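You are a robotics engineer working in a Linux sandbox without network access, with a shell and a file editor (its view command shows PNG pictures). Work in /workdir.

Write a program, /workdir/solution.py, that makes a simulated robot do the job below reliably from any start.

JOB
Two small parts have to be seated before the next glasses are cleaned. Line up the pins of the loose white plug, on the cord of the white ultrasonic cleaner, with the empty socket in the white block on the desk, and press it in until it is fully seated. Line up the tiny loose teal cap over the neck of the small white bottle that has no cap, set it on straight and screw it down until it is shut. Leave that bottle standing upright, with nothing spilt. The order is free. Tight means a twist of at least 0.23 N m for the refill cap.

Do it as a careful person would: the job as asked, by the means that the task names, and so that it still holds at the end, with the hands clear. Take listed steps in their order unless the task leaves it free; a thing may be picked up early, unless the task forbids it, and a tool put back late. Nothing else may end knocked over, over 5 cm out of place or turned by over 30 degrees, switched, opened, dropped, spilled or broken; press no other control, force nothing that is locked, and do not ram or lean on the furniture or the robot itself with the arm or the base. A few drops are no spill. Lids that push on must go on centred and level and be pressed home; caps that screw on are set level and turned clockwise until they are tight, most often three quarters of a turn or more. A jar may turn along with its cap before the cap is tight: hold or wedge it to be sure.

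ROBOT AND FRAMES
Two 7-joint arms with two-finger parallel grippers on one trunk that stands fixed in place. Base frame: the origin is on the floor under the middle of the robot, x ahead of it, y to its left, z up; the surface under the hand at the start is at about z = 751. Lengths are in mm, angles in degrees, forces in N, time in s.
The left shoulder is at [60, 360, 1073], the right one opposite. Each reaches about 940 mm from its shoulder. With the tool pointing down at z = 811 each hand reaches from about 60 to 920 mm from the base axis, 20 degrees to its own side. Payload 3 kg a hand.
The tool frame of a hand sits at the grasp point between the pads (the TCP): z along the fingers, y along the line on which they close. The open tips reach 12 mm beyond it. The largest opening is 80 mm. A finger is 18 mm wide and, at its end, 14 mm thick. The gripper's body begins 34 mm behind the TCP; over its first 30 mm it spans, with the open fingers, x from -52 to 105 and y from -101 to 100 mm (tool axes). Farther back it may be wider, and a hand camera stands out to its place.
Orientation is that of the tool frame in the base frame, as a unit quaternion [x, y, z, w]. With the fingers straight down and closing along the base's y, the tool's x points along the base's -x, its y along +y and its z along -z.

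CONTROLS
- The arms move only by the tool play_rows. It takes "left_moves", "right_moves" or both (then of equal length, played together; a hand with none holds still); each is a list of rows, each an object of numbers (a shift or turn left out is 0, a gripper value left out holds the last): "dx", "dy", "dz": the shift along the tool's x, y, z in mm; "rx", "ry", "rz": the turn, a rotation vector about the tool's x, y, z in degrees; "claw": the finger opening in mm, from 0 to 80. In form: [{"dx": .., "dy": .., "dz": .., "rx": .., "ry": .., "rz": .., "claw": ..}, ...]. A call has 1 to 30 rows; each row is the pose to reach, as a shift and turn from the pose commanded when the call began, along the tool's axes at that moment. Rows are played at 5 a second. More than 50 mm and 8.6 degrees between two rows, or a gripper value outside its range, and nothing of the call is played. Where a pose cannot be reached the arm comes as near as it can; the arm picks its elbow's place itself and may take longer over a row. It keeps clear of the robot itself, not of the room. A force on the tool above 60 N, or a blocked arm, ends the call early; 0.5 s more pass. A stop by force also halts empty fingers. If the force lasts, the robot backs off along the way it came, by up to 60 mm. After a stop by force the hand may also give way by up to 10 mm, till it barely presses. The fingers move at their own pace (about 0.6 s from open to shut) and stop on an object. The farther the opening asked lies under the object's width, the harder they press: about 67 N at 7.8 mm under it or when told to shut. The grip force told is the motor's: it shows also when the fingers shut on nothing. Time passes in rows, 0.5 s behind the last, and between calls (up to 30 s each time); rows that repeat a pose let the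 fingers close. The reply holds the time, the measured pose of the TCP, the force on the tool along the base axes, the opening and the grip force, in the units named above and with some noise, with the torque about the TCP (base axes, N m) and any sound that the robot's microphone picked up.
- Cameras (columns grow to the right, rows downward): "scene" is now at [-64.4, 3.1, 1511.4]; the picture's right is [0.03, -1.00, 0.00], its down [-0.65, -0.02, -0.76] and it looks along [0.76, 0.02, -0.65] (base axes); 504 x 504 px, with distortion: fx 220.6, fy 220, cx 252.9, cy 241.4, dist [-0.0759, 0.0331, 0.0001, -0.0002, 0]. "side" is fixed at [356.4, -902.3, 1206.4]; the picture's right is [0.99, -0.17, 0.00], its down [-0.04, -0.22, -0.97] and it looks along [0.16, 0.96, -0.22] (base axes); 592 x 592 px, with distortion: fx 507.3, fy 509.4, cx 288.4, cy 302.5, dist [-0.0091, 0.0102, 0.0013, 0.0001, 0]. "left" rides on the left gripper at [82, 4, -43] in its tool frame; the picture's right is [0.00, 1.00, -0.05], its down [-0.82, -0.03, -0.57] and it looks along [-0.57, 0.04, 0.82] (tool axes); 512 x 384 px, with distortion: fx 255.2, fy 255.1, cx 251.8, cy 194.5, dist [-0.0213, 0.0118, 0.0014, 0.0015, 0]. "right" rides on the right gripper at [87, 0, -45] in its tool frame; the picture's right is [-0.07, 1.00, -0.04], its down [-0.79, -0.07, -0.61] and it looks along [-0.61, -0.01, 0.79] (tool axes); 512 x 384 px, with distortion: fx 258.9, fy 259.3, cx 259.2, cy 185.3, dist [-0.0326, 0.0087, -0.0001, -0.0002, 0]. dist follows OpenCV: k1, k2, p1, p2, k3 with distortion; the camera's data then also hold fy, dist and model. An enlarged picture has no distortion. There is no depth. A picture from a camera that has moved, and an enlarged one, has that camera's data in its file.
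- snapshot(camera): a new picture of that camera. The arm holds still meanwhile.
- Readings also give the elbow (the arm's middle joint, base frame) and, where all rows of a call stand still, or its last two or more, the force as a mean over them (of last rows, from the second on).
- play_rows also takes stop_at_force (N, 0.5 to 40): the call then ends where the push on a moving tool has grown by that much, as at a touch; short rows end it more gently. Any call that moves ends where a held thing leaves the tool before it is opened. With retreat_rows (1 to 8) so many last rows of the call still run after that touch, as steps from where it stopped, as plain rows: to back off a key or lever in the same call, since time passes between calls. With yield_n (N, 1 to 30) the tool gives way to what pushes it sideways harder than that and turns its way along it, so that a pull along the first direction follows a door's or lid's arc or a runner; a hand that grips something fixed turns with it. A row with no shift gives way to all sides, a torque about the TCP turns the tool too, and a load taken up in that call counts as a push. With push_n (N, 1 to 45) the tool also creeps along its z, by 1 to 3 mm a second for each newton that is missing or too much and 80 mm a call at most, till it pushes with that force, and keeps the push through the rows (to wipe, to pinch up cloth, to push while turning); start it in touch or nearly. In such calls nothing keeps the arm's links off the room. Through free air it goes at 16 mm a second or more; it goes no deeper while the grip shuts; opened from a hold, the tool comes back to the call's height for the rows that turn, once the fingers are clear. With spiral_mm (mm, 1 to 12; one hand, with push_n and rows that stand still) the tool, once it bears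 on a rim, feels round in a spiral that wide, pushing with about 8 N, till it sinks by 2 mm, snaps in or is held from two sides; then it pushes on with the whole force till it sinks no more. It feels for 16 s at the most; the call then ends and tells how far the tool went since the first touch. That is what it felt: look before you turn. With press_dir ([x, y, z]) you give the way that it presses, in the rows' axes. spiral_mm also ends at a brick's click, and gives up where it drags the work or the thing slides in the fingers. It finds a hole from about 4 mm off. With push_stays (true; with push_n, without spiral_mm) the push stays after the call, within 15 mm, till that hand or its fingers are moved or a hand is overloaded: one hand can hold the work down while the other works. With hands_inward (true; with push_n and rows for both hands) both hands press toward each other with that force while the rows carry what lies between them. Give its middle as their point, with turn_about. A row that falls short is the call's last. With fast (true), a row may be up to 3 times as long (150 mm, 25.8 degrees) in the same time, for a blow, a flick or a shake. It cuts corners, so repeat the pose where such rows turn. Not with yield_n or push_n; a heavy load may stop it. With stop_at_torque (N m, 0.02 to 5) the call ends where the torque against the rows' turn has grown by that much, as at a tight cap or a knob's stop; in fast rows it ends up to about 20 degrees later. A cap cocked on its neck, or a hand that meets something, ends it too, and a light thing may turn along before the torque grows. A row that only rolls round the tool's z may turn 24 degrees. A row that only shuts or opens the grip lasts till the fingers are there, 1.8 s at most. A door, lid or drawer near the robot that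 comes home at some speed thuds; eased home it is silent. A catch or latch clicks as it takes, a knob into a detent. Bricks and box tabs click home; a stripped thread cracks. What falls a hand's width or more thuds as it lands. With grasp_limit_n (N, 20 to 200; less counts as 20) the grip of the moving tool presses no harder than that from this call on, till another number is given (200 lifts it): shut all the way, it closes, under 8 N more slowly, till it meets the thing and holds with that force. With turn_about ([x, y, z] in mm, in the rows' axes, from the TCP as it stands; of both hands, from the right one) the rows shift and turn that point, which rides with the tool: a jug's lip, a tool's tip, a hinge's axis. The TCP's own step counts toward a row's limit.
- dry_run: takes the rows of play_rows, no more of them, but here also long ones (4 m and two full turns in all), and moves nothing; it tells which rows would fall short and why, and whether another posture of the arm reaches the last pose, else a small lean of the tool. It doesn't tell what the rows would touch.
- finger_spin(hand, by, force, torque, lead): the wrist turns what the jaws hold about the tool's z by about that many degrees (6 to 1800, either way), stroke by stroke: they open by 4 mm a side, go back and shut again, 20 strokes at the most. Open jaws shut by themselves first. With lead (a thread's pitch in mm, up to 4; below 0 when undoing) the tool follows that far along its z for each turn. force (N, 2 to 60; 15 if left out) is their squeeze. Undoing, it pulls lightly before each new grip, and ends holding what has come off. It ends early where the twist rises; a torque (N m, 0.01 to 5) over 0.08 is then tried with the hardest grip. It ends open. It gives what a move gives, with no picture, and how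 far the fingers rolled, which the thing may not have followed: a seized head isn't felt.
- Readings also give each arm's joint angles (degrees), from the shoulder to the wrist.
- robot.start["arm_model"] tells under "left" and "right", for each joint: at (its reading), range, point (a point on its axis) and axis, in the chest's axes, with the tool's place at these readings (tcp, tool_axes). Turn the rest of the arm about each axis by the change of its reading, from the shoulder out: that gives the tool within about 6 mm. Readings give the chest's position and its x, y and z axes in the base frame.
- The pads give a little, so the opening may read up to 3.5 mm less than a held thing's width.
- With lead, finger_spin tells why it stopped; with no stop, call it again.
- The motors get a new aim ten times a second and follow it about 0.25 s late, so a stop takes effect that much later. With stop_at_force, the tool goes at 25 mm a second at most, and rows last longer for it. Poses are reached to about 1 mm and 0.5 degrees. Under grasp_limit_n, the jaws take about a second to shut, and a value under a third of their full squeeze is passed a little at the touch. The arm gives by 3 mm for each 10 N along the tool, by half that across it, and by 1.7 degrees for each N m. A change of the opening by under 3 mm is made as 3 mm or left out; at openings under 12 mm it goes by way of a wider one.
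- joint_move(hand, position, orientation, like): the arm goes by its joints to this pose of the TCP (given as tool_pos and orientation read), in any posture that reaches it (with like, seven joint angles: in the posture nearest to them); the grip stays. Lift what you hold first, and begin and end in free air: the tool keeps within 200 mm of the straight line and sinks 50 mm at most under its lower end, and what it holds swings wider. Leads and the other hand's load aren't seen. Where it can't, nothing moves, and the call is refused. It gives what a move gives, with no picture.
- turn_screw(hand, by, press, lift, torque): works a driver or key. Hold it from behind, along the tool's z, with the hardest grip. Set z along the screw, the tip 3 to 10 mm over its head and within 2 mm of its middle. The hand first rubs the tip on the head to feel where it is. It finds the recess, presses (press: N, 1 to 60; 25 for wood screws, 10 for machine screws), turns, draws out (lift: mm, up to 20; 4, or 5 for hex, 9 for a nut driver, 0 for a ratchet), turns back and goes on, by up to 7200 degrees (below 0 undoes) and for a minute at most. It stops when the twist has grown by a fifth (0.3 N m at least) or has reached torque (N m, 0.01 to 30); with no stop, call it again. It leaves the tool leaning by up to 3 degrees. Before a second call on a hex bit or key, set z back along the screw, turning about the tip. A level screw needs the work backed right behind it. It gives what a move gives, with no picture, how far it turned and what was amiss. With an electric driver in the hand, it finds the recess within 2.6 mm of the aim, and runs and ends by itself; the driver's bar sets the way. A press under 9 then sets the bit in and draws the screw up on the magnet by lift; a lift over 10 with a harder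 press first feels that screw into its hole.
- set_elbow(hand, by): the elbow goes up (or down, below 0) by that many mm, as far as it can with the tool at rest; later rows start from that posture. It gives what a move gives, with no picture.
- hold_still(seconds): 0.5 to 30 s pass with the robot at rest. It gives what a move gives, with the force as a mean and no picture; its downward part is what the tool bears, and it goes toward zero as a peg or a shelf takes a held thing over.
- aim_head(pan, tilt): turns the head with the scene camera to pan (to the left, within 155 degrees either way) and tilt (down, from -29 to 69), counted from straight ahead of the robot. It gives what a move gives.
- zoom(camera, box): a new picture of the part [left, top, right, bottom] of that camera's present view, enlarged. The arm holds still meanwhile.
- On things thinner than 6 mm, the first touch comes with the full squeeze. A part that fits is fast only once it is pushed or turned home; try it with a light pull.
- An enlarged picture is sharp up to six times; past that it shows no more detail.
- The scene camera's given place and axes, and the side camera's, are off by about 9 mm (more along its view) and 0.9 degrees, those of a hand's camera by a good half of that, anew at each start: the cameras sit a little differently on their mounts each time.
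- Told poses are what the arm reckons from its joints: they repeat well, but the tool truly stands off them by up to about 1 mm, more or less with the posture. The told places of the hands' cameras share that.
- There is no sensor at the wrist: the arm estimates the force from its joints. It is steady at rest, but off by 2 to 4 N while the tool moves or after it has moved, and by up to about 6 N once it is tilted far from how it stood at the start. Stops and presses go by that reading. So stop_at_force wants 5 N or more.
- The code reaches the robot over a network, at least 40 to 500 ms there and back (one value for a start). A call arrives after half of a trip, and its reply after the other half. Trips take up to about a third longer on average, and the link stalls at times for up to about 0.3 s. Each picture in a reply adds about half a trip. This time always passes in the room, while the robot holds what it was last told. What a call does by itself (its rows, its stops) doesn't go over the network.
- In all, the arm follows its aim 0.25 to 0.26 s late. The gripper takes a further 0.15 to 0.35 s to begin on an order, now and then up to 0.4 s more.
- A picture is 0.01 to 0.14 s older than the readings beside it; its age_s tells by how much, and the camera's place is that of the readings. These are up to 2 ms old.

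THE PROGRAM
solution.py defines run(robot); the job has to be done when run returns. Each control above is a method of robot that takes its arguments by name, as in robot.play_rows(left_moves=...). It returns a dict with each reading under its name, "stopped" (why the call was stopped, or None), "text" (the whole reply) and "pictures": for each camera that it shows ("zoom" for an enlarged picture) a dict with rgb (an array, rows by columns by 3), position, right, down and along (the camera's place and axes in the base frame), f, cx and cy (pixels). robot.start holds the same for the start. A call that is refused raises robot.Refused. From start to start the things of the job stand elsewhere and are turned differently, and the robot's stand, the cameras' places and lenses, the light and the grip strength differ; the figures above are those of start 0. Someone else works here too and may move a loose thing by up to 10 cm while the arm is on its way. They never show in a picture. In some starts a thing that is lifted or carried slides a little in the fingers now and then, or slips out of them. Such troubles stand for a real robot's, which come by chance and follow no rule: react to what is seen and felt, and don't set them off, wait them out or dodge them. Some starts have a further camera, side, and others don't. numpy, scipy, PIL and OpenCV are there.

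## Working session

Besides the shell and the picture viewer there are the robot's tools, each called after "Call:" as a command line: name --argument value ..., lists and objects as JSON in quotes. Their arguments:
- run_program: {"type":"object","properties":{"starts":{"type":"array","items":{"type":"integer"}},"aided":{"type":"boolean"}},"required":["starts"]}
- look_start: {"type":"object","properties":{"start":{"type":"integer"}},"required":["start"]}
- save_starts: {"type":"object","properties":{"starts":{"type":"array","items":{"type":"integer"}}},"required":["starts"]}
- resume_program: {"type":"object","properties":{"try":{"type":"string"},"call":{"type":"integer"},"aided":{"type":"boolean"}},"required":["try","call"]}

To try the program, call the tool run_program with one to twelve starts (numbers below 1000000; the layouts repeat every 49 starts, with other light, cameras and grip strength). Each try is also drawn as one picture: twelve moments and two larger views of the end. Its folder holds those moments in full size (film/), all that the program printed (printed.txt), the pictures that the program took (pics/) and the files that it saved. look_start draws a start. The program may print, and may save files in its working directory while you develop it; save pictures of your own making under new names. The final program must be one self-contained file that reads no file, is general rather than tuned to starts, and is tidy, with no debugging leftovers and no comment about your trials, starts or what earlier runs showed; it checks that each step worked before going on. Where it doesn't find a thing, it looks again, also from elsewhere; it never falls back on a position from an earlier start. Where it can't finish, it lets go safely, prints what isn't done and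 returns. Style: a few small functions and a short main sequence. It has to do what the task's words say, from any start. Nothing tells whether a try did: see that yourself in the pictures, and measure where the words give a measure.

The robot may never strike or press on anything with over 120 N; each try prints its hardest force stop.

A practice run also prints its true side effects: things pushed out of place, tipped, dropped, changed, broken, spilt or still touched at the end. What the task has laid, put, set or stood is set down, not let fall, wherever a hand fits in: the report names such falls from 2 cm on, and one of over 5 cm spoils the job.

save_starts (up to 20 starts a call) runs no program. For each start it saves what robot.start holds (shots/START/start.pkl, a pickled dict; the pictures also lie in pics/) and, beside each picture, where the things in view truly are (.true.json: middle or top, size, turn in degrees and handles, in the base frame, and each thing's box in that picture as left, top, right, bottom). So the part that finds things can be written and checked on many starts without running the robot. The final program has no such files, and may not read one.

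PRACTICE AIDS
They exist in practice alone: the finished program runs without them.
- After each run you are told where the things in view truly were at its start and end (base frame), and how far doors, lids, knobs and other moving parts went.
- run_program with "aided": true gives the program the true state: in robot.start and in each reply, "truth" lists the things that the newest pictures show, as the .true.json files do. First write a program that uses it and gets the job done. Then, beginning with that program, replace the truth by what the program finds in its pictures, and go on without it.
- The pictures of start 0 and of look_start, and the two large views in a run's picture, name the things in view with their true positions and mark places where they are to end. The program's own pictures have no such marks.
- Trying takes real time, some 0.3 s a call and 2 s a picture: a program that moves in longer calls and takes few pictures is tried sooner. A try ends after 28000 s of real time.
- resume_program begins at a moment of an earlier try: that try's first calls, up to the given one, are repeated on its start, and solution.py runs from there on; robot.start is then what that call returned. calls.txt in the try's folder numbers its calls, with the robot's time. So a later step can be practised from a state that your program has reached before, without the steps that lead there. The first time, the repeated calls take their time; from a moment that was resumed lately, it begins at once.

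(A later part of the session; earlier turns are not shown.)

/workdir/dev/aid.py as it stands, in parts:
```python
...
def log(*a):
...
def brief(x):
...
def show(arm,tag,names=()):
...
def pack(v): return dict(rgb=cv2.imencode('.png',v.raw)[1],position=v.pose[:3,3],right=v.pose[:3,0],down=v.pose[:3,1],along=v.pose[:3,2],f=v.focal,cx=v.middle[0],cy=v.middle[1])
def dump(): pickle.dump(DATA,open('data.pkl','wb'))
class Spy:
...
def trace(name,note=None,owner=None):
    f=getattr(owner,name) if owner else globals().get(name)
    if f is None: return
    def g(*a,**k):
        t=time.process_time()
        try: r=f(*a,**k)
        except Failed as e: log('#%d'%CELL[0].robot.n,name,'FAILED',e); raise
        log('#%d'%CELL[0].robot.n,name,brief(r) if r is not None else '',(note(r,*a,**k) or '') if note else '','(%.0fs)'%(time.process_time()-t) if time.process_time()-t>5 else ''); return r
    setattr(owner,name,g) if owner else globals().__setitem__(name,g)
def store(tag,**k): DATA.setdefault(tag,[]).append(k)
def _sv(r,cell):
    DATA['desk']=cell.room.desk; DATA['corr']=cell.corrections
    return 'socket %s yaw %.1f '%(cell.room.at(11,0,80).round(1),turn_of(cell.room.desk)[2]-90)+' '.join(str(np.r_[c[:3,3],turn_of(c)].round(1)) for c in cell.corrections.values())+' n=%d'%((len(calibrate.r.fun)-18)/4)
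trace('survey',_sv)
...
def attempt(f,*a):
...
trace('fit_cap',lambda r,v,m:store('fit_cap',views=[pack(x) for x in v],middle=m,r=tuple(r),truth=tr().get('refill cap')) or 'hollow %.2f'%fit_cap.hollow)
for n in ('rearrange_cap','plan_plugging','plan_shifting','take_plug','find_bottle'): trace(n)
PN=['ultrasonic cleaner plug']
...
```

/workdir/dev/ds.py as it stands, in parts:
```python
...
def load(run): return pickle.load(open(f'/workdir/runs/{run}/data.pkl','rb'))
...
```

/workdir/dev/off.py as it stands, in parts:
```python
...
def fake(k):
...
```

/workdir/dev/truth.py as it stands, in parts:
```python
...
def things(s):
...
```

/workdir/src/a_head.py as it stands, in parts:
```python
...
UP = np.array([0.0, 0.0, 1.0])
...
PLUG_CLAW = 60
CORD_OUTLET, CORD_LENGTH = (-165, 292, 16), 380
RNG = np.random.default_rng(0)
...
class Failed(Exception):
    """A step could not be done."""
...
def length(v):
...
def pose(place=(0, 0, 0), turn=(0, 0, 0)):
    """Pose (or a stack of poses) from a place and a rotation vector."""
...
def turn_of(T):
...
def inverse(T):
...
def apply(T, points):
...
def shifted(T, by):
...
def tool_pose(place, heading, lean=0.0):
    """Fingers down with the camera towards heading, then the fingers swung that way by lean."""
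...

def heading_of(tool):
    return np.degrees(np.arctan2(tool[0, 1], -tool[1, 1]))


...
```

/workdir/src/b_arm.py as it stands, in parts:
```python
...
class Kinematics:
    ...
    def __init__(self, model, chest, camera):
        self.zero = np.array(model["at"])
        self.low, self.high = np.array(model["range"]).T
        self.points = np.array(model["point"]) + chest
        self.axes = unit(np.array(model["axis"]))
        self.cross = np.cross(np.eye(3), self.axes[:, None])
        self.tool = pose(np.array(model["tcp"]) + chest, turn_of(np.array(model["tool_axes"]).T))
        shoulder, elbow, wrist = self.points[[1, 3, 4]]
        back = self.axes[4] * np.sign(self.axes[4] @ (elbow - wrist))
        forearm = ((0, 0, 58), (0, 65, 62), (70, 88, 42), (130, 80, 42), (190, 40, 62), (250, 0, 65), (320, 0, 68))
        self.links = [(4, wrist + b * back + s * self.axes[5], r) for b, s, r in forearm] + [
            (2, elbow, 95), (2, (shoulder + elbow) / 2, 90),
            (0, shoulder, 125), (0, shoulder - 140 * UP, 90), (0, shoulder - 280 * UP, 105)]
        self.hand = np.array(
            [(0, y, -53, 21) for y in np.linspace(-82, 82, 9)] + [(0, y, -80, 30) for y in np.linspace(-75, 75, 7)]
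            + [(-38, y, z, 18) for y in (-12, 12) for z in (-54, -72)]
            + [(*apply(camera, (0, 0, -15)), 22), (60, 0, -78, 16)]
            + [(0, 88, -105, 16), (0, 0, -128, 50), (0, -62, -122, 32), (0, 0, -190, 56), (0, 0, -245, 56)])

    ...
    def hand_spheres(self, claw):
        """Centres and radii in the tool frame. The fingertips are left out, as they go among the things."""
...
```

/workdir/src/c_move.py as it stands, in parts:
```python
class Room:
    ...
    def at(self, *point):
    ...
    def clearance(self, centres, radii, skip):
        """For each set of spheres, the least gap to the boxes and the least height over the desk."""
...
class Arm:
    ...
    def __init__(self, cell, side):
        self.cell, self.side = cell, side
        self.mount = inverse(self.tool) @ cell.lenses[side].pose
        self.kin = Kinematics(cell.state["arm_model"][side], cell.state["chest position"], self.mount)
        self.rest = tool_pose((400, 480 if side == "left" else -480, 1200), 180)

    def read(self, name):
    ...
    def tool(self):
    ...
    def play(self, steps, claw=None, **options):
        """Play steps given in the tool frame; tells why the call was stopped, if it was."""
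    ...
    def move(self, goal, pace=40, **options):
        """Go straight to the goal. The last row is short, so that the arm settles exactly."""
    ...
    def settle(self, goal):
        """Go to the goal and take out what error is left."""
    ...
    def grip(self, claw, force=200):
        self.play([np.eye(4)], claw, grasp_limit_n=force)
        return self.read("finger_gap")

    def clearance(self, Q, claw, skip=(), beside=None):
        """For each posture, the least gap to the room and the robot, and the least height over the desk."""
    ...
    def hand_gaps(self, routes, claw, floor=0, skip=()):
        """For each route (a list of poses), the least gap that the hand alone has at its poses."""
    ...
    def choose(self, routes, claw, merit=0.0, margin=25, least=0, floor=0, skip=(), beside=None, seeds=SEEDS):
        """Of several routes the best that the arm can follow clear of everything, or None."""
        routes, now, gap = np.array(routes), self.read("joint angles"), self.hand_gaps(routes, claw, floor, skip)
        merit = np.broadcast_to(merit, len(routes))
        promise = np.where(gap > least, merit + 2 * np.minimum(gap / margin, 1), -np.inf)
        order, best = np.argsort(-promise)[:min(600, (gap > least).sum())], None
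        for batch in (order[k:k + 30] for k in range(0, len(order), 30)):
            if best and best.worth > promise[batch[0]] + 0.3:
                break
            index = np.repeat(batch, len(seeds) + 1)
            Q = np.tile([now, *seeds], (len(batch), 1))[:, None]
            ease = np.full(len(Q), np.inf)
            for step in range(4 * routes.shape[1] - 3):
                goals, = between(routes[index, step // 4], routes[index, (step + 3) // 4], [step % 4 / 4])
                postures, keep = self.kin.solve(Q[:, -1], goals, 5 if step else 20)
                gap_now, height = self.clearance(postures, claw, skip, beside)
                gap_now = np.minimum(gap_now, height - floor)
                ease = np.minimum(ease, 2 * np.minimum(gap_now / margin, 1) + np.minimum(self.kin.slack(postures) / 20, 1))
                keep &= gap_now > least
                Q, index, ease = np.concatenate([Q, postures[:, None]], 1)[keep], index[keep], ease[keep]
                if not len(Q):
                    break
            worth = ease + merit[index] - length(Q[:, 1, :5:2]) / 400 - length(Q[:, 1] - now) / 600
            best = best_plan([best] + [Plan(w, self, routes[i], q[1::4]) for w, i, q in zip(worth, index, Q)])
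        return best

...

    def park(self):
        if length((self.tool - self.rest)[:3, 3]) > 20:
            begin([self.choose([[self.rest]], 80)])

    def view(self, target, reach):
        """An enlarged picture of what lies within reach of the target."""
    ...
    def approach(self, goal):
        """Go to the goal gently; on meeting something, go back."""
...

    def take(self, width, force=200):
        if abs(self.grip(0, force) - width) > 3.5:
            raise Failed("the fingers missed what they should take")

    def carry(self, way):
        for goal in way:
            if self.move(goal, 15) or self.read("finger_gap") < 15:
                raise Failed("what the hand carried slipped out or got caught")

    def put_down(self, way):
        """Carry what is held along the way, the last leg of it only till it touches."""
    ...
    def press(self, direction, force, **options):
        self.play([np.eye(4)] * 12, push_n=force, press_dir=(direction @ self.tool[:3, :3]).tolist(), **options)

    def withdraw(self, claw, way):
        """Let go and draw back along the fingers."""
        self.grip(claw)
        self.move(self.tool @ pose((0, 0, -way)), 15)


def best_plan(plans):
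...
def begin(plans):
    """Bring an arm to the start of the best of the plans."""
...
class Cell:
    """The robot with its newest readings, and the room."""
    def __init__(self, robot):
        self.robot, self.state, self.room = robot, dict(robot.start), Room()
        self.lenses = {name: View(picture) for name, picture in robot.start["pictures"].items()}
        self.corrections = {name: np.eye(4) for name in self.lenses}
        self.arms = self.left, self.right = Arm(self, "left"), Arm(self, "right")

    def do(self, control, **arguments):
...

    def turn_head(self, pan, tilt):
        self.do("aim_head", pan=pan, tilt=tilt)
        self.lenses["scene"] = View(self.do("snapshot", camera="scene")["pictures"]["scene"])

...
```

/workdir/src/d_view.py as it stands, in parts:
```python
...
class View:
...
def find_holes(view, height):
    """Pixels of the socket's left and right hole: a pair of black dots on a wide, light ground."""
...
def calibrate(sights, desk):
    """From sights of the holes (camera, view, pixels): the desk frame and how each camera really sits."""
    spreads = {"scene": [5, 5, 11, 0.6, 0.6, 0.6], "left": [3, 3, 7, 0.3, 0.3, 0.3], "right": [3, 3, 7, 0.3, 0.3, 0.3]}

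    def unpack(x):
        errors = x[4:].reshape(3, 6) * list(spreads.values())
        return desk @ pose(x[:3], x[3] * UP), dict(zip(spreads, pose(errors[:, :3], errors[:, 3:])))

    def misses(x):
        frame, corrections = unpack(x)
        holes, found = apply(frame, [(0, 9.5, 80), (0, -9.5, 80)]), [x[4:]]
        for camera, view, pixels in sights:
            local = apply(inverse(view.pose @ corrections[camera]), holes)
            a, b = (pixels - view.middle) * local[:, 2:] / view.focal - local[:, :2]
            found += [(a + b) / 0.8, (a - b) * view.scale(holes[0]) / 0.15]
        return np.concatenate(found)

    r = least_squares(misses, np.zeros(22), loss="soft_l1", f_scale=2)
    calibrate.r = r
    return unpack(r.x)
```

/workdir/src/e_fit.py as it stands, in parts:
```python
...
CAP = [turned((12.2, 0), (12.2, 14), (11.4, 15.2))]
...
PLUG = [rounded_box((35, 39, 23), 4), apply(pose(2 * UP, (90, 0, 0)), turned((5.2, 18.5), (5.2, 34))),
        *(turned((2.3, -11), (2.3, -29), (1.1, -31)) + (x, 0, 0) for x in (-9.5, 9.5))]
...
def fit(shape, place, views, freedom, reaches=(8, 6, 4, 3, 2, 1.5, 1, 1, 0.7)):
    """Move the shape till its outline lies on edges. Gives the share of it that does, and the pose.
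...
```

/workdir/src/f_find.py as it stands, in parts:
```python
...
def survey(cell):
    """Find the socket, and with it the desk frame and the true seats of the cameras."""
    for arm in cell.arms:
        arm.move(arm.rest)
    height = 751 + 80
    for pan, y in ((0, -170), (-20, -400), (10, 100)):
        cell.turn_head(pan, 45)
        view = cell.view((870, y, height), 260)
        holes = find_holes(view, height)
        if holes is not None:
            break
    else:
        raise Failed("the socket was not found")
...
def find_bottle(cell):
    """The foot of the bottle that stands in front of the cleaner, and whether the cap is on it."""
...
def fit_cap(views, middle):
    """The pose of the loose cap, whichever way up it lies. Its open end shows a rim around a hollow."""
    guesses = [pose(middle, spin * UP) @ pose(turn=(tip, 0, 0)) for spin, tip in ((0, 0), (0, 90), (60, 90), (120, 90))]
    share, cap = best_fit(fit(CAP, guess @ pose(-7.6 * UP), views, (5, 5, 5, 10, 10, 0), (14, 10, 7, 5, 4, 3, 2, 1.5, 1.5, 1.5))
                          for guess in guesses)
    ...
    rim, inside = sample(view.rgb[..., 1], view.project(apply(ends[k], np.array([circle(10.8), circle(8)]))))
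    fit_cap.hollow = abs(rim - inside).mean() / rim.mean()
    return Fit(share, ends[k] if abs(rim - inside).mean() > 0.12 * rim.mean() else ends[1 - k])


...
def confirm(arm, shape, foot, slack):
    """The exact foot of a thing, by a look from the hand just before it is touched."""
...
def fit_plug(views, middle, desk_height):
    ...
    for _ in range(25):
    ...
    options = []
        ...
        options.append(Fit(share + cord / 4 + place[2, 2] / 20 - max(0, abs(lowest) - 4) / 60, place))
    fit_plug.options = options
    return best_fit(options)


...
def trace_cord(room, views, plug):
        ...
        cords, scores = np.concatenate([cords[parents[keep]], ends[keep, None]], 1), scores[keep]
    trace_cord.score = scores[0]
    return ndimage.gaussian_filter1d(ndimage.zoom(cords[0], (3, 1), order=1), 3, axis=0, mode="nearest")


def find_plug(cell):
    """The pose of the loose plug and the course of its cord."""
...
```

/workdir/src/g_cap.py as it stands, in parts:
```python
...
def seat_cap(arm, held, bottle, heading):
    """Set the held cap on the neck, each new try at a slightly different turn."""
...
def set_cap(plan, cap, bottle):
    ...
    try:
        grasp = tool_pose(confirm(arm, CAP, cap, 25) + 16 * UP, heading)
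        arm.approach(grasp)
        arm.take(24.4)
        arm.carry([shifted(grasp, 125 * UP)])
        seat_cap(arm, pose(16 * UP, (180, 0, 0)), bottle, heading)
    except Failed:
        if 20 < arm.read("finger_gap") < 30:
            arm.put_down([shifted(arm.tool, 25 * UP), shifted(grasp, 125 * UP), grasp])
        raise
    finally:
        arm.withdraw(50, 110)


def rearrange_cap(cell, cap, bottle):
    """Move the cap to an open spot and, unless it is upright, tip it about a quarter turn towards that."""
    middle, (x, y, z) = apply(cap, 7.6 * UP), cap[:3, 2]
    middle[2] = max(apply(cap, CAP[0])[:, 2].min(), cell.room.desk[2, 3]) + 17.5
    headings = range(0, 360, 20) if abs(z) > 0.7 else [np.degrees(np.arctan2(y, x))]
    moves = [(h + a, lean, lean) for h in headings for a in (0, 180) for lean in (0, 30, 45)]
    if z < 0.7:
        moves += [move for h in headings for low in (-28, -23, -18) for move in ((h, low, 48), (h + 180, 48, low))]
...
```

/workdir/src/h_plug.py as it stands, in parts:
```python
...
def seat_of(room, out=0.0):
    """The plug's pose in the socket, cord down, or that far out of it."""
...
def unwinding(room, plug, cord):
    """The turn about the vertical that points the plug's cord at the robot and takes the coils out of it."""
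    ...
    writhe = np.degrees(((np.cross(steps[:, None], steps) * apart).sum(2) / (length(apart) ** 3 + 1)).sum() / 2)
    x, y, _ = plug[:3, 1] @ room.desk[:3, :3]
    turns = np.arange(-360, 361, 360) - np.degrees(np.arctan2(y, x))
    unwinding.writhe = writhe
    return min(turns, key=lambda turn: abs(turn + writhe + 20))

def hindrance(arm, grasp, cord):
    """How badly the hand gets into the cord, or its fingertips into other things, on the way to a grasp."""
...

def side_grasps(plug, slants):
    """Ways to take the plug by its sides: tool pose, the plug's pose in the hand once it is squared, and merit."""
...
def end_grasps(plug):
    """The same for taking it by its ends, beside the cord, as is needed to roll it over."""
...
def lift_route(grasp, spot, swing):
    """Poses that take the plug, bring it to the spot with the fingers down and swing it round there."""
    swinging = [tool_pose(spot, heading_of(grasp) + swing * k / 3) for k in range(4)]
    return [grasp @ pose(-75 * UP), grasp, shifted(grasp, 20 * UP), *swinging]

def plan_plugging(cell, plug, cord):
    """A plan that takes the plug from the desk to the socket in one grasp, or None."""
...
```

```bash
cd /workdir && python - <<'E'
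import re
p='src/h_plug.py'; s=open(p).read()
old=s[s.index('def hindrance'):s.index('def side_grasps')]
new='''def hindrance(arm, grasp, cord, claw=PLUG_CLAW):
    """How badly the hand gets into the cord, or its fingertips into other things, on the way to a grasp."""
    centres, radii = arm.kin.hand_spheres(claw)
    tips = np.array([(0, side * (claw / 2 + 7), 2) for side in (1, -1)])
    swept = np.concatenate([apply(inverse(grasp), cord) + back * UP for back in range(0, 80, 5)])
    depths = (np.r_[radii + 7, 14, 14] - cdist(swept, np.r_[centres, tips])).reshape(16, -1).max(1).clip(0)
    gap = np.min(arm.cell.room.clearance(apply(grasp, tips)[None], 11, ()))
    return depths.sum() / 14 + max(0, 4 - gap)


'''
s=s.replace(old,new); open(p,'w').write(s)
p='src/b_arm.py'; s=open(p).read()
s=s.replace('''        self.points = np.array''','''        self.low[3] = 35  # keeps the elbow short of its full stretch
        self.points = np.array''',1); open(p,'w').write(s)
E
cat > /tmp/c.py <<'E'
exec(open('/workdir/dev/ds.py').read())
D=load('036_start38'); print([e['middle'] for e in D['fit_plug']])
cell,T=fake(0); print(cell.state['arm_model']['left']['range'])
E
python /tmp/c.py; (python /tmp/a.py 0 1 3 4 8 9 13 23 > /tmp/o1 &  python /tmp/a.py 33 34 35 36 38 40 42 45 46 > /tmp/o2; wait; cat /tmp/o1 /tmp/o2)
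```

```text
[array([365.81, 150.29, 771.39]), array([586.9 ,  23.51, 771.39])]
[[-164.0, 164.0], [-99.0, 99.0], [-164.0, 164.0], [6.0, 174.0], [-164.0, 164.0], [-33.0, 179.0], [-209.0, 119.0]]
0 turn -308 D NONE 1s 
     S -1.1 l lean 34 hind 0.0 swing -238 [1 floor#22:33] endlean 0 h-16 q4 60 2s
1 turn -171 D NONE 0s 
     S NONE 0s
3 turn 249 D 2.3 r lean 1 hind 0.0 swing 249 [8 block#0:25] endlean 64 h2 q4 80 4s 
4 turn -262 D 0.8 r lean 22 hind 0.0 swing -262 [8 block#18:14] endlean 40 h178 q4 75 1s 
     S -0.2 r lean 22 hind 0.0 swing -134 [2 shelf end#27:22] endlean 25 h-82 q4 81 2s
8 turn -130 D NONE 0s 
     S -1.9 l lean 42 hind 0.0 swing -60 [1 cleaner#29:6] endlean 25 h-67 q4 97 1s
9 turn -294 D NONE 13s 
     S 1.2 r lean 6 hind 0.2 swing -224 [1 floor#0:40] endlean 0 h76 q4 71 8s
13 turn 310 D -1.3 r lean 3 hind 0.6 swing 265 [1 cleaner#22:10] endlean 64 h-3 q4 64 1s 
     S -2.6 r lean 32 hind 0.0 swing 266 [1 floor#1:33] endlean 0 h43 q4 97 5s
23 turn -50 D NONE 0s 
     S 0.1 l lean 45 hind 0.0 swing 20 [8 floor#18:20] endlean 50 h48 q4 66 4s
33 turn 27 D NONE 0s 
     S NONE 0s
34 turn -214 D NONE 0s 
     S -0.8 r lean 44 hind 0.0 swing -101 [1 glasses#1:3] endlean 50 h-79 q4 93 1s
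35 turn -204 D 1.6 r lean 33 hind 0.0 swing -204 [8 block#18:14] endlean 40 h179 q4 102 3s 
36 turn 320 D NONE 0s 
     S -3.1 r lean 20 hind 0.0 swing 273 [0 shelf#28:25] endlean 0 h37 q4 95 3s
38 turn -152 D 2.6 l lean 2 hind 0.0 swing -152 [8 shelf end#30:22] endlean 64 h-3 q4 63 2s 
40 turn -165 D NONE 5s 
     S 1.8 r lean 30 hind 0.0 swing -95 [1 cleaner#2:22] endlean 0 h-110 q4 69 8s
42 turn -108 D 1.7 r lean 26 hind 0.0 swing -108 [1 cleaner#11:18] endlean 48 h177 q4 78 1s 
45 turn -157 D NONE 0s 
     S -1.1 r lean 51 hind 0.8 swing -61 [1 temples#2:4] endlean 50 h-81 q4 101 1s
46 turn -153 D -0.8 r lean 30 hind 0.0 swing -153 [8 block#18:9] endlean 32 h-176 q4 50 2s 
     S 0.6 l lean 32 hind 0.0 swing -33 [1 glasses#2:23] endlean 25 h-41 q4 102 1s
```

```bash
cd /workdir && cat > /tmp/c.py <<'E'
exec(open('/workdir/dev/off.py').read())
for k in range(49):
    T=things(k); S=T['socket']; D=inverse(pose(S['centre'],(0,0,S['yaw']+90))@pose((-11,0,-80)))
    f=lambda n:apply(D,T[n]['centre']).round().astype(int)[:2].tolist() if n in T else None
    c=T.get('ultrasonic cleaner cord')
    print(k,'P',f('ultrasonic cleaner plug'),'top',c and round(c['top_z']-S['centre'][2]+80),'C',f('refill cap'),'B',f('refill bottle'),end=' | ' if k%2==0 else '\n')
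E
python /tmp/c.py
```

```text
0 P [-223, 203] top 99 C [-371, 129] B [-500, 418] | 1 P [17, 209] top None C [-381, 117] B [-480, 427]
2 P [17, 112] top None C None B [-330, 280] | 3 P [-264, 135] top 53 C [-382, 121] B [-324, 26]
4 P [-114, 144] top None C [-370, 107] B [-413, 273] | 5 P [-200, 161] top None C None B [-516, 165]
6 P [-143, 199] top 23 C [-358, 121] B [-503, 352] | 7 P [5, 128] top None C None B [-383, 277]
8 P [-18, 145] top None C [-373, 109] B [-320, 155] | 9 P [-229, 66] top None C [-372, 100] B [-494, 297]
10 P [-133, 112] top None C [-372, 108] B [-333, 292] | 11 P [-99, 211] top 24 C [-384, 119] B [-357, 174]
12 P [-238, 193] top None C None B [-479, 228] | 13 P [-161, 166] top 75 C [-378, 123] B [-384, 393]
14 P [-239, 186] top None C None B [-350, 309] | 15 P [-66, 187] top None C [-373, 108] B [-504, 327]
16 P [-44, 116] top 49 C None B [-331, 42] | 17 P [-211, 177] top 81 C [-374, 99] B [-407, 213]
18 P [-149, 91] top None C None B [-434, 190] | 19 P [-50, 107] top 16 C [-363, 111] B [-406, 340]
20 P [-228, 136] top 86 C [-372, 127] B [-419, 206] | 21 P [-77, 76] top None C [-369, 132] B [-327, 353]
22 P [-178, 199] top 72 C None B [-461, 266] | 23 P [-66, 110] top None C [-368, 122] B [-409, 415]
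24 P [-208, 238] top None C [-374, 109] B [-321, 56] | 25 P [-196, 135] top None C [-363, 101] B [-383, 205]
26 P [-66, 144] top None C None B [-466, 246] | 27 P [-210, 208] top 88 C [-378, 111] B [-344, 348]
28 P [-115, 178] top None C None B [-489, 80] | 29 P [-249, 105] top None C None B [-384, 277]
30 P [-186, 126] top None C None B [-475, 306] | 31 P [-130, 217] top None C [-366, 129] B [-479, 52]
32 P [-258, 236] top 120 C [-363, 101] B [-421, 302] | 33 P [42, 190] top 118 C None B [-432, 418]
34 P [-4, 179] top None C None B [-419, 342] | 35 P [-194, 203] top 55 C [-361, 118] B [-385, 487]
36 P [-233, 179] top 49 C [-363, 125] B [-374, 376] | 37 P [-222, 182] top 80 C [-383, 118] B [-366, 333]
38 P [-197, 143] top 23 C None B [-400, 270] | 39 P [-192, 197] top None C [-379, 123] B [-512, 361]
40 P [-277, 174] top None C [-366, 112] B [-418, 269] | 41 P [-233, 176] top None C [-369, 127] B [-415, 371]
42 P [-135, 184] top 38 C [-362, 121] B [-377, 442] | 43 P [-220, 88] top 66 C [-373, 103] B [-492, 76]
44 P [-20, 139] top 100 C [-380, 116] B [-346, 222] | 45 P [20, 148] top None C [-359, 112] B [-393, 405]
46 P [-65, 133] top 22 C [-375, 122] B [-319, 387] | 47 P [-262, 177] top 76 C [-370, 122] B [-503, 151]
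48 P [-232, 174] top None C None B [-324, 296] | 
```

```bash
cd /workdir && python - <<'E'
p='src/h_plug.py'; s=open(p).read()
old=s[s.index('def plan_plugging'):]
new='''def open_spots(room):
    """Places on the desk where the plug can be swung round, each with a merit for its distance from the bottle."""
    for spot in np.array([(-180, 55, 0), (-195, 100, 0), (-240, 110, 0)]):
        yield room.at(*spot), min(0, length(spot - room.boxes["bottle"][0]) - 170) / 30


def plan_plugging(cell, plug, cord):
    """A plan that takes the plug from the desk to the socket in one grasp, or None."""
    room, routes, merits = cell.room, [], []
    turn = unwinding(room, plug, cord)
    for grasp, held, merit in side_grasps(plug, range(10, 70, 8)):
        merit -= hindrance(cell.right, grasp, cord) + ((np.degrees(np.arccos(-held[2, 2])) - 40) / 30) ** 2
        for (spot, room_there), short in itertools.product(open_spots(room), (0, 45)):
            route = lift_route(grasp, spot, turn - np.clip(turn, -short, short))
            routes.append(route + [seat_of(room, out) @ inverse(held) for out in (50, 0)])
            merits.append(merit + room_there - short / 200)
    return best_plan(arm.choose(routes, PLUG_CLAW, merits, margin=20, least=3) for arm in cell.arms if routes)


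def plan_shifting(cell, plug, cord):
    """A plan that lays the plug on an open part of the desk, pins down and cord unwound as far as can be, or None."""
    room, routes, merits = cell.room, [], []
    turn = unwinding(room, plug, cord) + 70
    for grasp, held, merit in (*side_grasps(plug, range(0, 360, 10)), *end_grasps(plug)):
        if grasp[2, 2] > 0 or cell.right.hand_gaps([[grasp]], PLUG_CLAW)[0] < 3:
            continue
        merit -= hindrance(cell.right, grasp, cord)
        for lean in (0, 25, -25, 50, -50):
            lying = tool_pose((0, 0, 0), 0, lean) @ held
            height, askew = 1 - apply(lying, np.concatenate(PLUG))[:, 2].min(), np.arccos(lying[2, :3] @ (0, 0.4, 0.9))
            for (spot, room_there), share in itertools.product(open_spots(room), (1, 0.7, 0.4, 0)) if height > 17 else ():
                put = tool_pose(spot + height * UP, heading_of(grasp) + share * turn, lean)
                routes.append(lift_route(grasp, spot, share * turn) + [shifted(put, 25 * UP), put, put @ pose(-75 * UP)])
                merits.append(merit + room_there - 3 * askew - (1 - share) * abs(turn) / 70)
    return best_plan(arm.choose(routes, PLUG_CLAW, merits, margin=20, least=3) for arm in cell.arms if routes)


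def plan_dragging(cell, cord):
    """A plan that draws the plug by its cord, in an arc round the cleaner, out to the open desk, or None."""
    outlet, routes, merits = cell.room.at(*CORD_OUTLET), [], []
    arc = bearing(cell.room.at(-195, 100, 0) - outlet) - bearing(cord[0] - outlet)
    for k, skew, way_round, lean in itertools.product(range(12, 70, 6), (0, 20, -20), (0, 180), range(-50, 51, 10)):
        place = np.maximum(cord[k], (-np.inf, -np.inf, outlet[2]))
        grasp = tool_pose(place, bearing(cord[k + 3] - cord[k - 3]) + skew + way_round, lean)
        drawn = [pose(outlet, arc * share * UP) @ shifted(grasp, -outlet) for share in (0, 1 / 3, 2 / 3, 1)]
        routes.append([grasp @ pose(-75 * UP), *drawn, drawn[-1] @ pose(-75 * UP)])
        merits.append(-hindrance(cell.right, grasp, cord, 36) - k / 50 - abs(skew) / 40 - length(place - cord[k]) / 5)
    return best_plan(arm.choose(routes, 36, merits, margin=20, least=3) for arm in cell.arms)


'''
s=s.replace(old,new)
s=s.replace('''"""Poses that take the plug, bring it to the spot with the fingers down and swing it round there."""
    swinging = [tool_pose(spot,''','''"""Poses that take the plug, bring it over the spot with the fingers down and swing it round there."""
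    swinging = [tool_pose(spot + 85 * UP,''')
s=s.replace('''    x, y, _ = plug[:3, 1] @ room.desk[:3, :3]
    turns = np.arange(-360, 361, 360) - np.degrees(np.arctan2(y, x))
''','''    turns = np.arange(-360, 361, 360) - bearing(plug[:3, 1] @ room.desk[:3, :3])
''')
open(p,'w').write(s)

p='src/a_head.py'; s=open(p).read()
s=s.replace('''def heading_of(tool):
    return np.degrees(np.arctan2(tool[0, 1], -tool[1, 1]))
''','''def bearing(v):
    return np.degrees(np.arctan2(v[1], v[0]))


def heading_of(tool):
    return bearing(np.cross(UP, tool[:3, 1]))
''')
open(p,'w').write(s)

p='src/g_cap.py'; s=open(p).read()
s=s.replace("middle, (x, y, z) = apply(cap, 7.6 * UP), cap[:3, 2]","middle, axis = apply(cap, 7.6 * UP), cap[:3, 2]")
s=s.replace("if abs(z) > 0.7 else [np.degrees(np.arctan2(y, x))]","if abs(axis[2]) > 0.7 else [bearing(axis)]").replace("    if z < 0.7:","    if axis[2] < 0.7:")
s=s.replace('''    try:
        grasp = tool_pose(confirm(arm, CAP, cap, 25) + 16 * UP, heading)
        arm.approach(grasp)
        arm.take(24.4)
        arm.carry([shifted(grasp, 125 * UP)])
        seat_cap(arm, pose(16 * UP, (180, 0, 0)), bottle, heading)
    except Failed:
        if 20 < arm.read("finger_gap") < 30:
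            arm.put_down([shifted(arm.tool, 25 * UP), shifted(grasp, 125 * UP), grasp])
''','''    grasp = tool_pose(confirm(arm, CAP, cap, 25) + 16 * UP, heading)
    arm.approach(grasp)
    try:
        arm.take(24.4)
        arm.carry([shifted(grasp, 125 * UP)])
        seat_cap(arm, pose(16 * UP, (180, 0, 0)), bottle, heading)
    except Failed:
        if arm.holds():
            arm.put_down([shifted(arm.tool, 25 * UP), shifted(grasp, 125 * UP), grasp])
''')
open(p,'w').write(s)

p='src/c_move.py'; s=open(p).read()
s=s.replace("self.cell, self.side = cell, side","self.cell, self.side, self.width = cell, side, 0")
s=s.replace('''    def take(self, width, force=200):
        if abs(self.grip(0, force) - width) > 3.5:
            raise''','''    def holds(self):
        return abs(self.read("finger_gap") - self.width) < 4

    def take(self, width, force=200):
        self.width = width
        self.grip(0, force)
        if not self.holds():
            raise''')
s=s.replace('''grasp_limit_n=force)
        return self.read("finger_gap")
''','''grasp_limit_n=force)
''')
s=s.replace('''or self.read("finger_gap") < 15:''','''or not self.holds():''')
s=s.replace('''        self.play([np.eye(4)] * 12, push_n''','''        self.play([np.eye(4)] * 12, push_n''')
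s=s.replace('''        """Let go and draw back along the fingers."""
        self.grip(claw)
        self.move(self.tool @ pose((0, 0, -way)), 15)
''','''        """Let go and draw back along the fingers, as far as there is room for it."""
        self.grip(claw)
        ways = np.linspace(20, way, 5)
        routes = [[self.tool, self.tool @ pose(-back * UP)] for back in ways]
        plan = self.choose(routes, claw, ways / 50, margin=10, least=-30, floor=-30, skip=["bottle"], seeds=())
        self.move((plan.route if plan else routes[0])[1], 15)
''')
s=s.replace("merit = np.broadcast_to(merit, len(routes))","merit = RNG.normal(merit, self.cell.variety, len(routes))")
s=s.replace('''        self.lenses = {name''','''        self.variety = 0.0  # grows with each new try of a step, so that other plans get their turn
        self.lenses = {name''')
open(p,'w').write(s)
E
cat > src/i_plugging.py <<'E'
def reach_for_plug(plan, plug):
    """Follow the plan as far as its grasp, looking at the plug twice on the way in case it has moved."""
    _, arm, route, _ = begin([plan])
    arm.grip(PLUG_CLAW)
    seen = plug
    for short in (32, 0):
        share, seen = fit(PLUG, seen, [arm.view(seen[:3, 3], 55)], (3, 3, 1, 4, 4, 4), (10, 7, 5, 4, 3, 2, 1.5, 1.5))
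        moved = (seen - plug)[:3, 3] * (1, 1, 0)
        log('  confirm plug', round(share,2), (seen - plug)[:3, 3], turn_of(inverse(plug) @ seen))  # DEBUG
        if share < 0.55 or length(moved) > 15:
            arm.move(route[0], 15)
            raise Failed("the plug is no longer where it was seen")
        arm.approach(shifted(route[1], moved) @ pose(-short * UP))


def shift_plug(plan, plug):
    reach_for_plug(plan, plug)
    try:
        plan.arm.take(37)
        plan.arm.put_down(plan.route[2:-1])
    finally:
        plan.arm.withdraw(PLUG_CLAW, 75)


def drag_plug(plan):
    _, arm, route, _ = begin([plan])
    arm.grip(36)
    arm.approach(route[1])
    try:
        arm.take(5, 20)
        arm.carry(route[2:-1])
    finally:
        arm.withdraw(36, 75)


def enter_socket(arm, held):
    """Bring the pins of the held plug into the holes, far enough for it to stay there."""
    room = arm.cell.room

    def gap():
        return (inverse(seat_of(room)) @ arm.tool @ held)[2, 3]

    for _ in range(3):
        plug = arm.tool @ held
        view = arm.view(plug[:3, 3], 42)
        share, seen = fit(PLUG, plug, [view], (0.3, 3, 3, 5, 0.3, 0.3), (6, 5, 4, 3, 2, 1.5, 1.2, 1))
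        d = inverse(plug) @ seen; log('  in hand', round(share,2), d[:3, 3], turn_of(d)); store('hand', view=pack(view), plug=plug, seen=seen)  # DEBUG
        held = inverse(arm.tool) @ seen
        ready, near, home = (seat_of(room, out) @ inverse(held) for out in (50, 27, 6))
        if not arm.choose([[ready, home]], PLUG_CLAW, seeds=()):
            raise Failed("the plug has turned in the fingers")
        arm.settle(near)
        show(arm, '  near', PN + ['socket'])  # DEBUG
        arm.move(home, 2, stop_at_force=8)
        show(arm, '  touch %.1f' % gap(), PN)  # DEBUG
        if gap() > 15.5:
            arm.press(room.desk[:3, 0], 15, spiral_mm=5)
            show(arm, '  spiral %.1f' % gap(), PN)  # DEBUG
        if gap() < 15.5:
            arm.move(shifted(arm.tool, (gap() - 4) * room.desk[:3, 0]), 2, stop_at_force=15)
            show(arm, '  in %.1f' % gap(), PN)  # DEBUG
            return
        arm.carry([ready])
    raise Failed("the pins did not find the holes")


def insert_plug(plan, plug):
    """Carry the plug to the socket and leave it sticking there; failing that, lay it on the desk again."""
    _, arm, route, _ = plan
    reach_for_plug(plan, plug)
    try:
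        arm.take(37)
        arm.carry(route[2:-1])
        try:
            enter_socket(arm, inverse(route[-1]) @ seat_of(arm.cell.room))
        except Failed:
            arm.put_down([route[-2], route[-3], shifted(route[-3], -60 * UP)])
            raise
    finally:
        arm.withdraw(PLUG_CLAW, 70)


def bring_plug(cell):
    """Lay the plug where one grasp can bring it to the socket, if need be, and stick it in."""
    for moves in range(6):
        plug, cord = find_plug(cell)
        cell.right.park()
        direct = plan_plugging(cell, plug, cord)
        shift = None if direct and direct.worth > 0.8 - 1.5 * moves else plan_shifting(cell, plug, cord)
        if shift:
            shift_plug(shift, plug)
        elif direct:
            return insert_plug(direct, plug)
        else:
            drag_plug(plan_dragging(cell, cord))
    raise Failed("the plug could not be laid within reach")


def press_plug(cell):
    """Press the plug home with the tips of the shut fingers, harder each time till it snaps in."""
    room, routes, merits = cell.room, [], []
    inward = room.desk[:3, 0]
    for lean, heading, way_round in itertools.product((85, 75, 65), (0, 15, -15, 30), (1, -1)):
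        tip = room.desk @ tool_pose((-23, 0, 80), heading + 90 - 90 * way_round, lean * way_round) @ pose(-12 * UP)
        routes.append([shifted(tip, ahead * inward) for ahead in (-60, 12)])
        merits.append(-((90 - lean) / 20) ** 2 - (heading / 20) ** 2 + way_round / 4)
    _, arm, route, _ = begin([arm.choose(routes, 0, merits, margin=20, least=3) for arm in cell.arms])

    def gap():
        return (route[1] - arm.tool)[:3, 3] @ inward - 14

    log('  press with', arm.side, brief(route[0]))  # DEBUG
    arm.grip(0, 20)
    try:
        arm.move(route[1], 3, stop_at_force=6)
        show(arm, '  touch %.1f' % gap(), PN)  # DEBUG
        if gap() < -6:
            raise Failed("the plug is not in the socket")
        for force in (18, 30, 40, 45):
            arm.press(inward, force)
            show(arm, '  press %d %.1f' % (force, gap()), PN)  # DEBUG
            if "snap" in cell.state["text"]:
                return arm.press(inward, force)
        arm.move(shifted(arm.tool, 2 * inward))
        if gap() > 3.5 and "snap" not in cell.state["text"]:
            raise Failed("the plug did not go home")
    finally:
        arm.move(route[0], 10)
        show(arm, '  after', PN + ['socket'])  # DEBUG
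        arm.grip(80)


def socket_is_empty(cell):
    cell.park()
    holes = cell.room.at(0, 0, 80)
    return find_holes(cell.view(holes, 70), holes[2]) is not None


def plug_in(cell):
    find_bottle(cell)
    if socket_is_empty(cell):
        bring_plug(cell)
    press_plug(cell)
    if socket_is_empty(cell):
        raise Failed("the plug has come out again")


E
cat > src/j_main.py <<'E'
# ---------------------------------------------------------------- the job

def persist(step, cell, tries):
    """Try the step till it works; tells whether it did."""
    for count in range(tries):
        cell.variety = 0.15 * count
        try:
            step(cell)
            return True
        except Failed as trouble:
            print(f"{step.__name__}, try {count + 1}: {trouble}")
            log('TROUBLE', step.__name__, trouble); dump()  # DEBUG
    return False


def run(robot):
    cell = Cell(robot)
    ready = persist(survey, cell, 3)
    if not (ready and persist(plug_in, cell, 7)):
        print("Not done: the plug is not seated in the socket.")
    if not (ready and persist(shut_bottle, cell, 7)):
        print("Not done: the cap is not screwed tight on the bottle.")
    persist(Cell.park, cell, 3)
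E
python - <<'E'
p='/workdir/src/c_move.py'; s=open(p).read()
s=s.replace('''    def turn_head(self''','''    def park(self):
        for arm in self.arms:
            arm.park()

    def turn_head(self''')
open(p,'w').write(s)
p='/workdir/src/f_find.py'; s=open(p).read()
s=s.replace('''    for arm in cell.arms:
        arm.park()
    for camera, side''','''    cell.park()
    for camera, side''')
s=s.replace("rim.mean()\n    return Fit","rim.mean()  # DEBUG\n    return Fit").replace("fit_plug.options = options","fit_plug.options = options  # DEBUG").replace("trace_cord.score = scores[0]","trace_cord.score = scores[0]  # DEBUG")
open(p,'w').write(s)
p='/workdir/src/h_plug.py'; s=open(p).read()
s=s.replace("unwinding.writhe = writhe","unwinding.writhe = writhe  # DEBUG"); open(p,'w').write(s)
p='/workdir/src/d_view.py'; s=open(p).read()
s=s.replace('''    r = least_squares(misses, np.zeros(22), loss="soft_l1", f_scale=2)
    calibrate.r = r
    return unpack(r.x)''','''    calibrate.n = len(sights)  # DEBUG
    return unpack(least_squares(misses, np.zeros(22), loss="soft_l1", f_scale=2).x)'''); open(p,'w').write(s)
p='/workdir/dev/aid.py'; s=open(p).read()
s=s.replace("((len(calibrate.r.fun)-18)/4)","calibrate.n")
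s=s.replace("('rearrange_cap','plan_plugging','plan_shifting','take_plug','find_bottle')","('rearrange_cap','plan_plugging','plan_shifting','plan_dragging','shift_plug','drag_plug','insert_plug','press_plug','socket_is_empty','find_bottle')")
s=s.replace("    setattr(owner,name,g) if owner","    g.__name__=name\n    setattr(owner,name,g) if owner")
open(p,'w').write(s)
E
cat > dev/t3.py <<'E'
def finish(cell):
    U=DATA.get('truth',{}).get('ultrasonic cleaner')
    if U: log('CLEANER moved',np.subtract(U[-1]['centre'],U[0]['centre']))
    log('END',cell.state['time']); dump()
    cell.do('aim_head',pan=120,tilt=0)
def run(robot):
    cell=Cell(robot)
    attempt(lambda: persist(survey,cell,2) and persist(plug_in,cell,4))
    attempt(cell.park); finish(cell)
E
grep -n "DEBUG" src/* | wc -l; dev/mk.sh dev/t3.py
cat >> /tmp/a.py <<'E'
    if not p:
        t=time.time(); p=plan_dragging(cell,cord); G=p.route[1]; print('     drag',p.worth,p.arm.side,apply(inverse(room.desk),p.route[:,:3,3]).round().tolist(),'lean',np.degrees(np.arccos(-G[2,2])),hindrance(p.arm,G,cord,36),time.time()-t)
E
python /tmp/a.py 1 33 8 9
```

```text
16
1 turn -171 D NONE 0s 
     S NONE 0s
     drag 0.1796743127018745 right [[-61.0, 158.0, 91.0], [-25.0, 151.0, 26.0], [-99.0, 104.0, 26.0], [-186.0, 94.0, 26.0], [-269.0, 123.0, 26.0], [-271.0, 160.0, 91.0]] lean 29.999999999999993 0.0 0.919672966003418
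33 turn 27 D NONE 0s 
     S NONE 0s
     drag 1.5816035849094763 right [[-136.0, 165.0, 179.0], [-100.0, 175.0, 114.0], [-152.0, 159.0, 114.0], [-207.0, 165.0, 114.0], [-255.0, 193.0, 114.0], [-276.0, 224.0, 179.0]] lean 29.999999999999993 0.0 1.3539085388183594
8 turn -130 D NONE 0s 
     S -1.9 l lean 42 hind 0.0 swing -42 [1 cleaner#29:6] endlean 25 h-49 q4 99 1s
9 turn -294 D NONE 13s 
     S 1.5 r lean 6 hind 0.2 swing -224 [1 floor#0:40] endlean 0 h76 q4 77 10s
```

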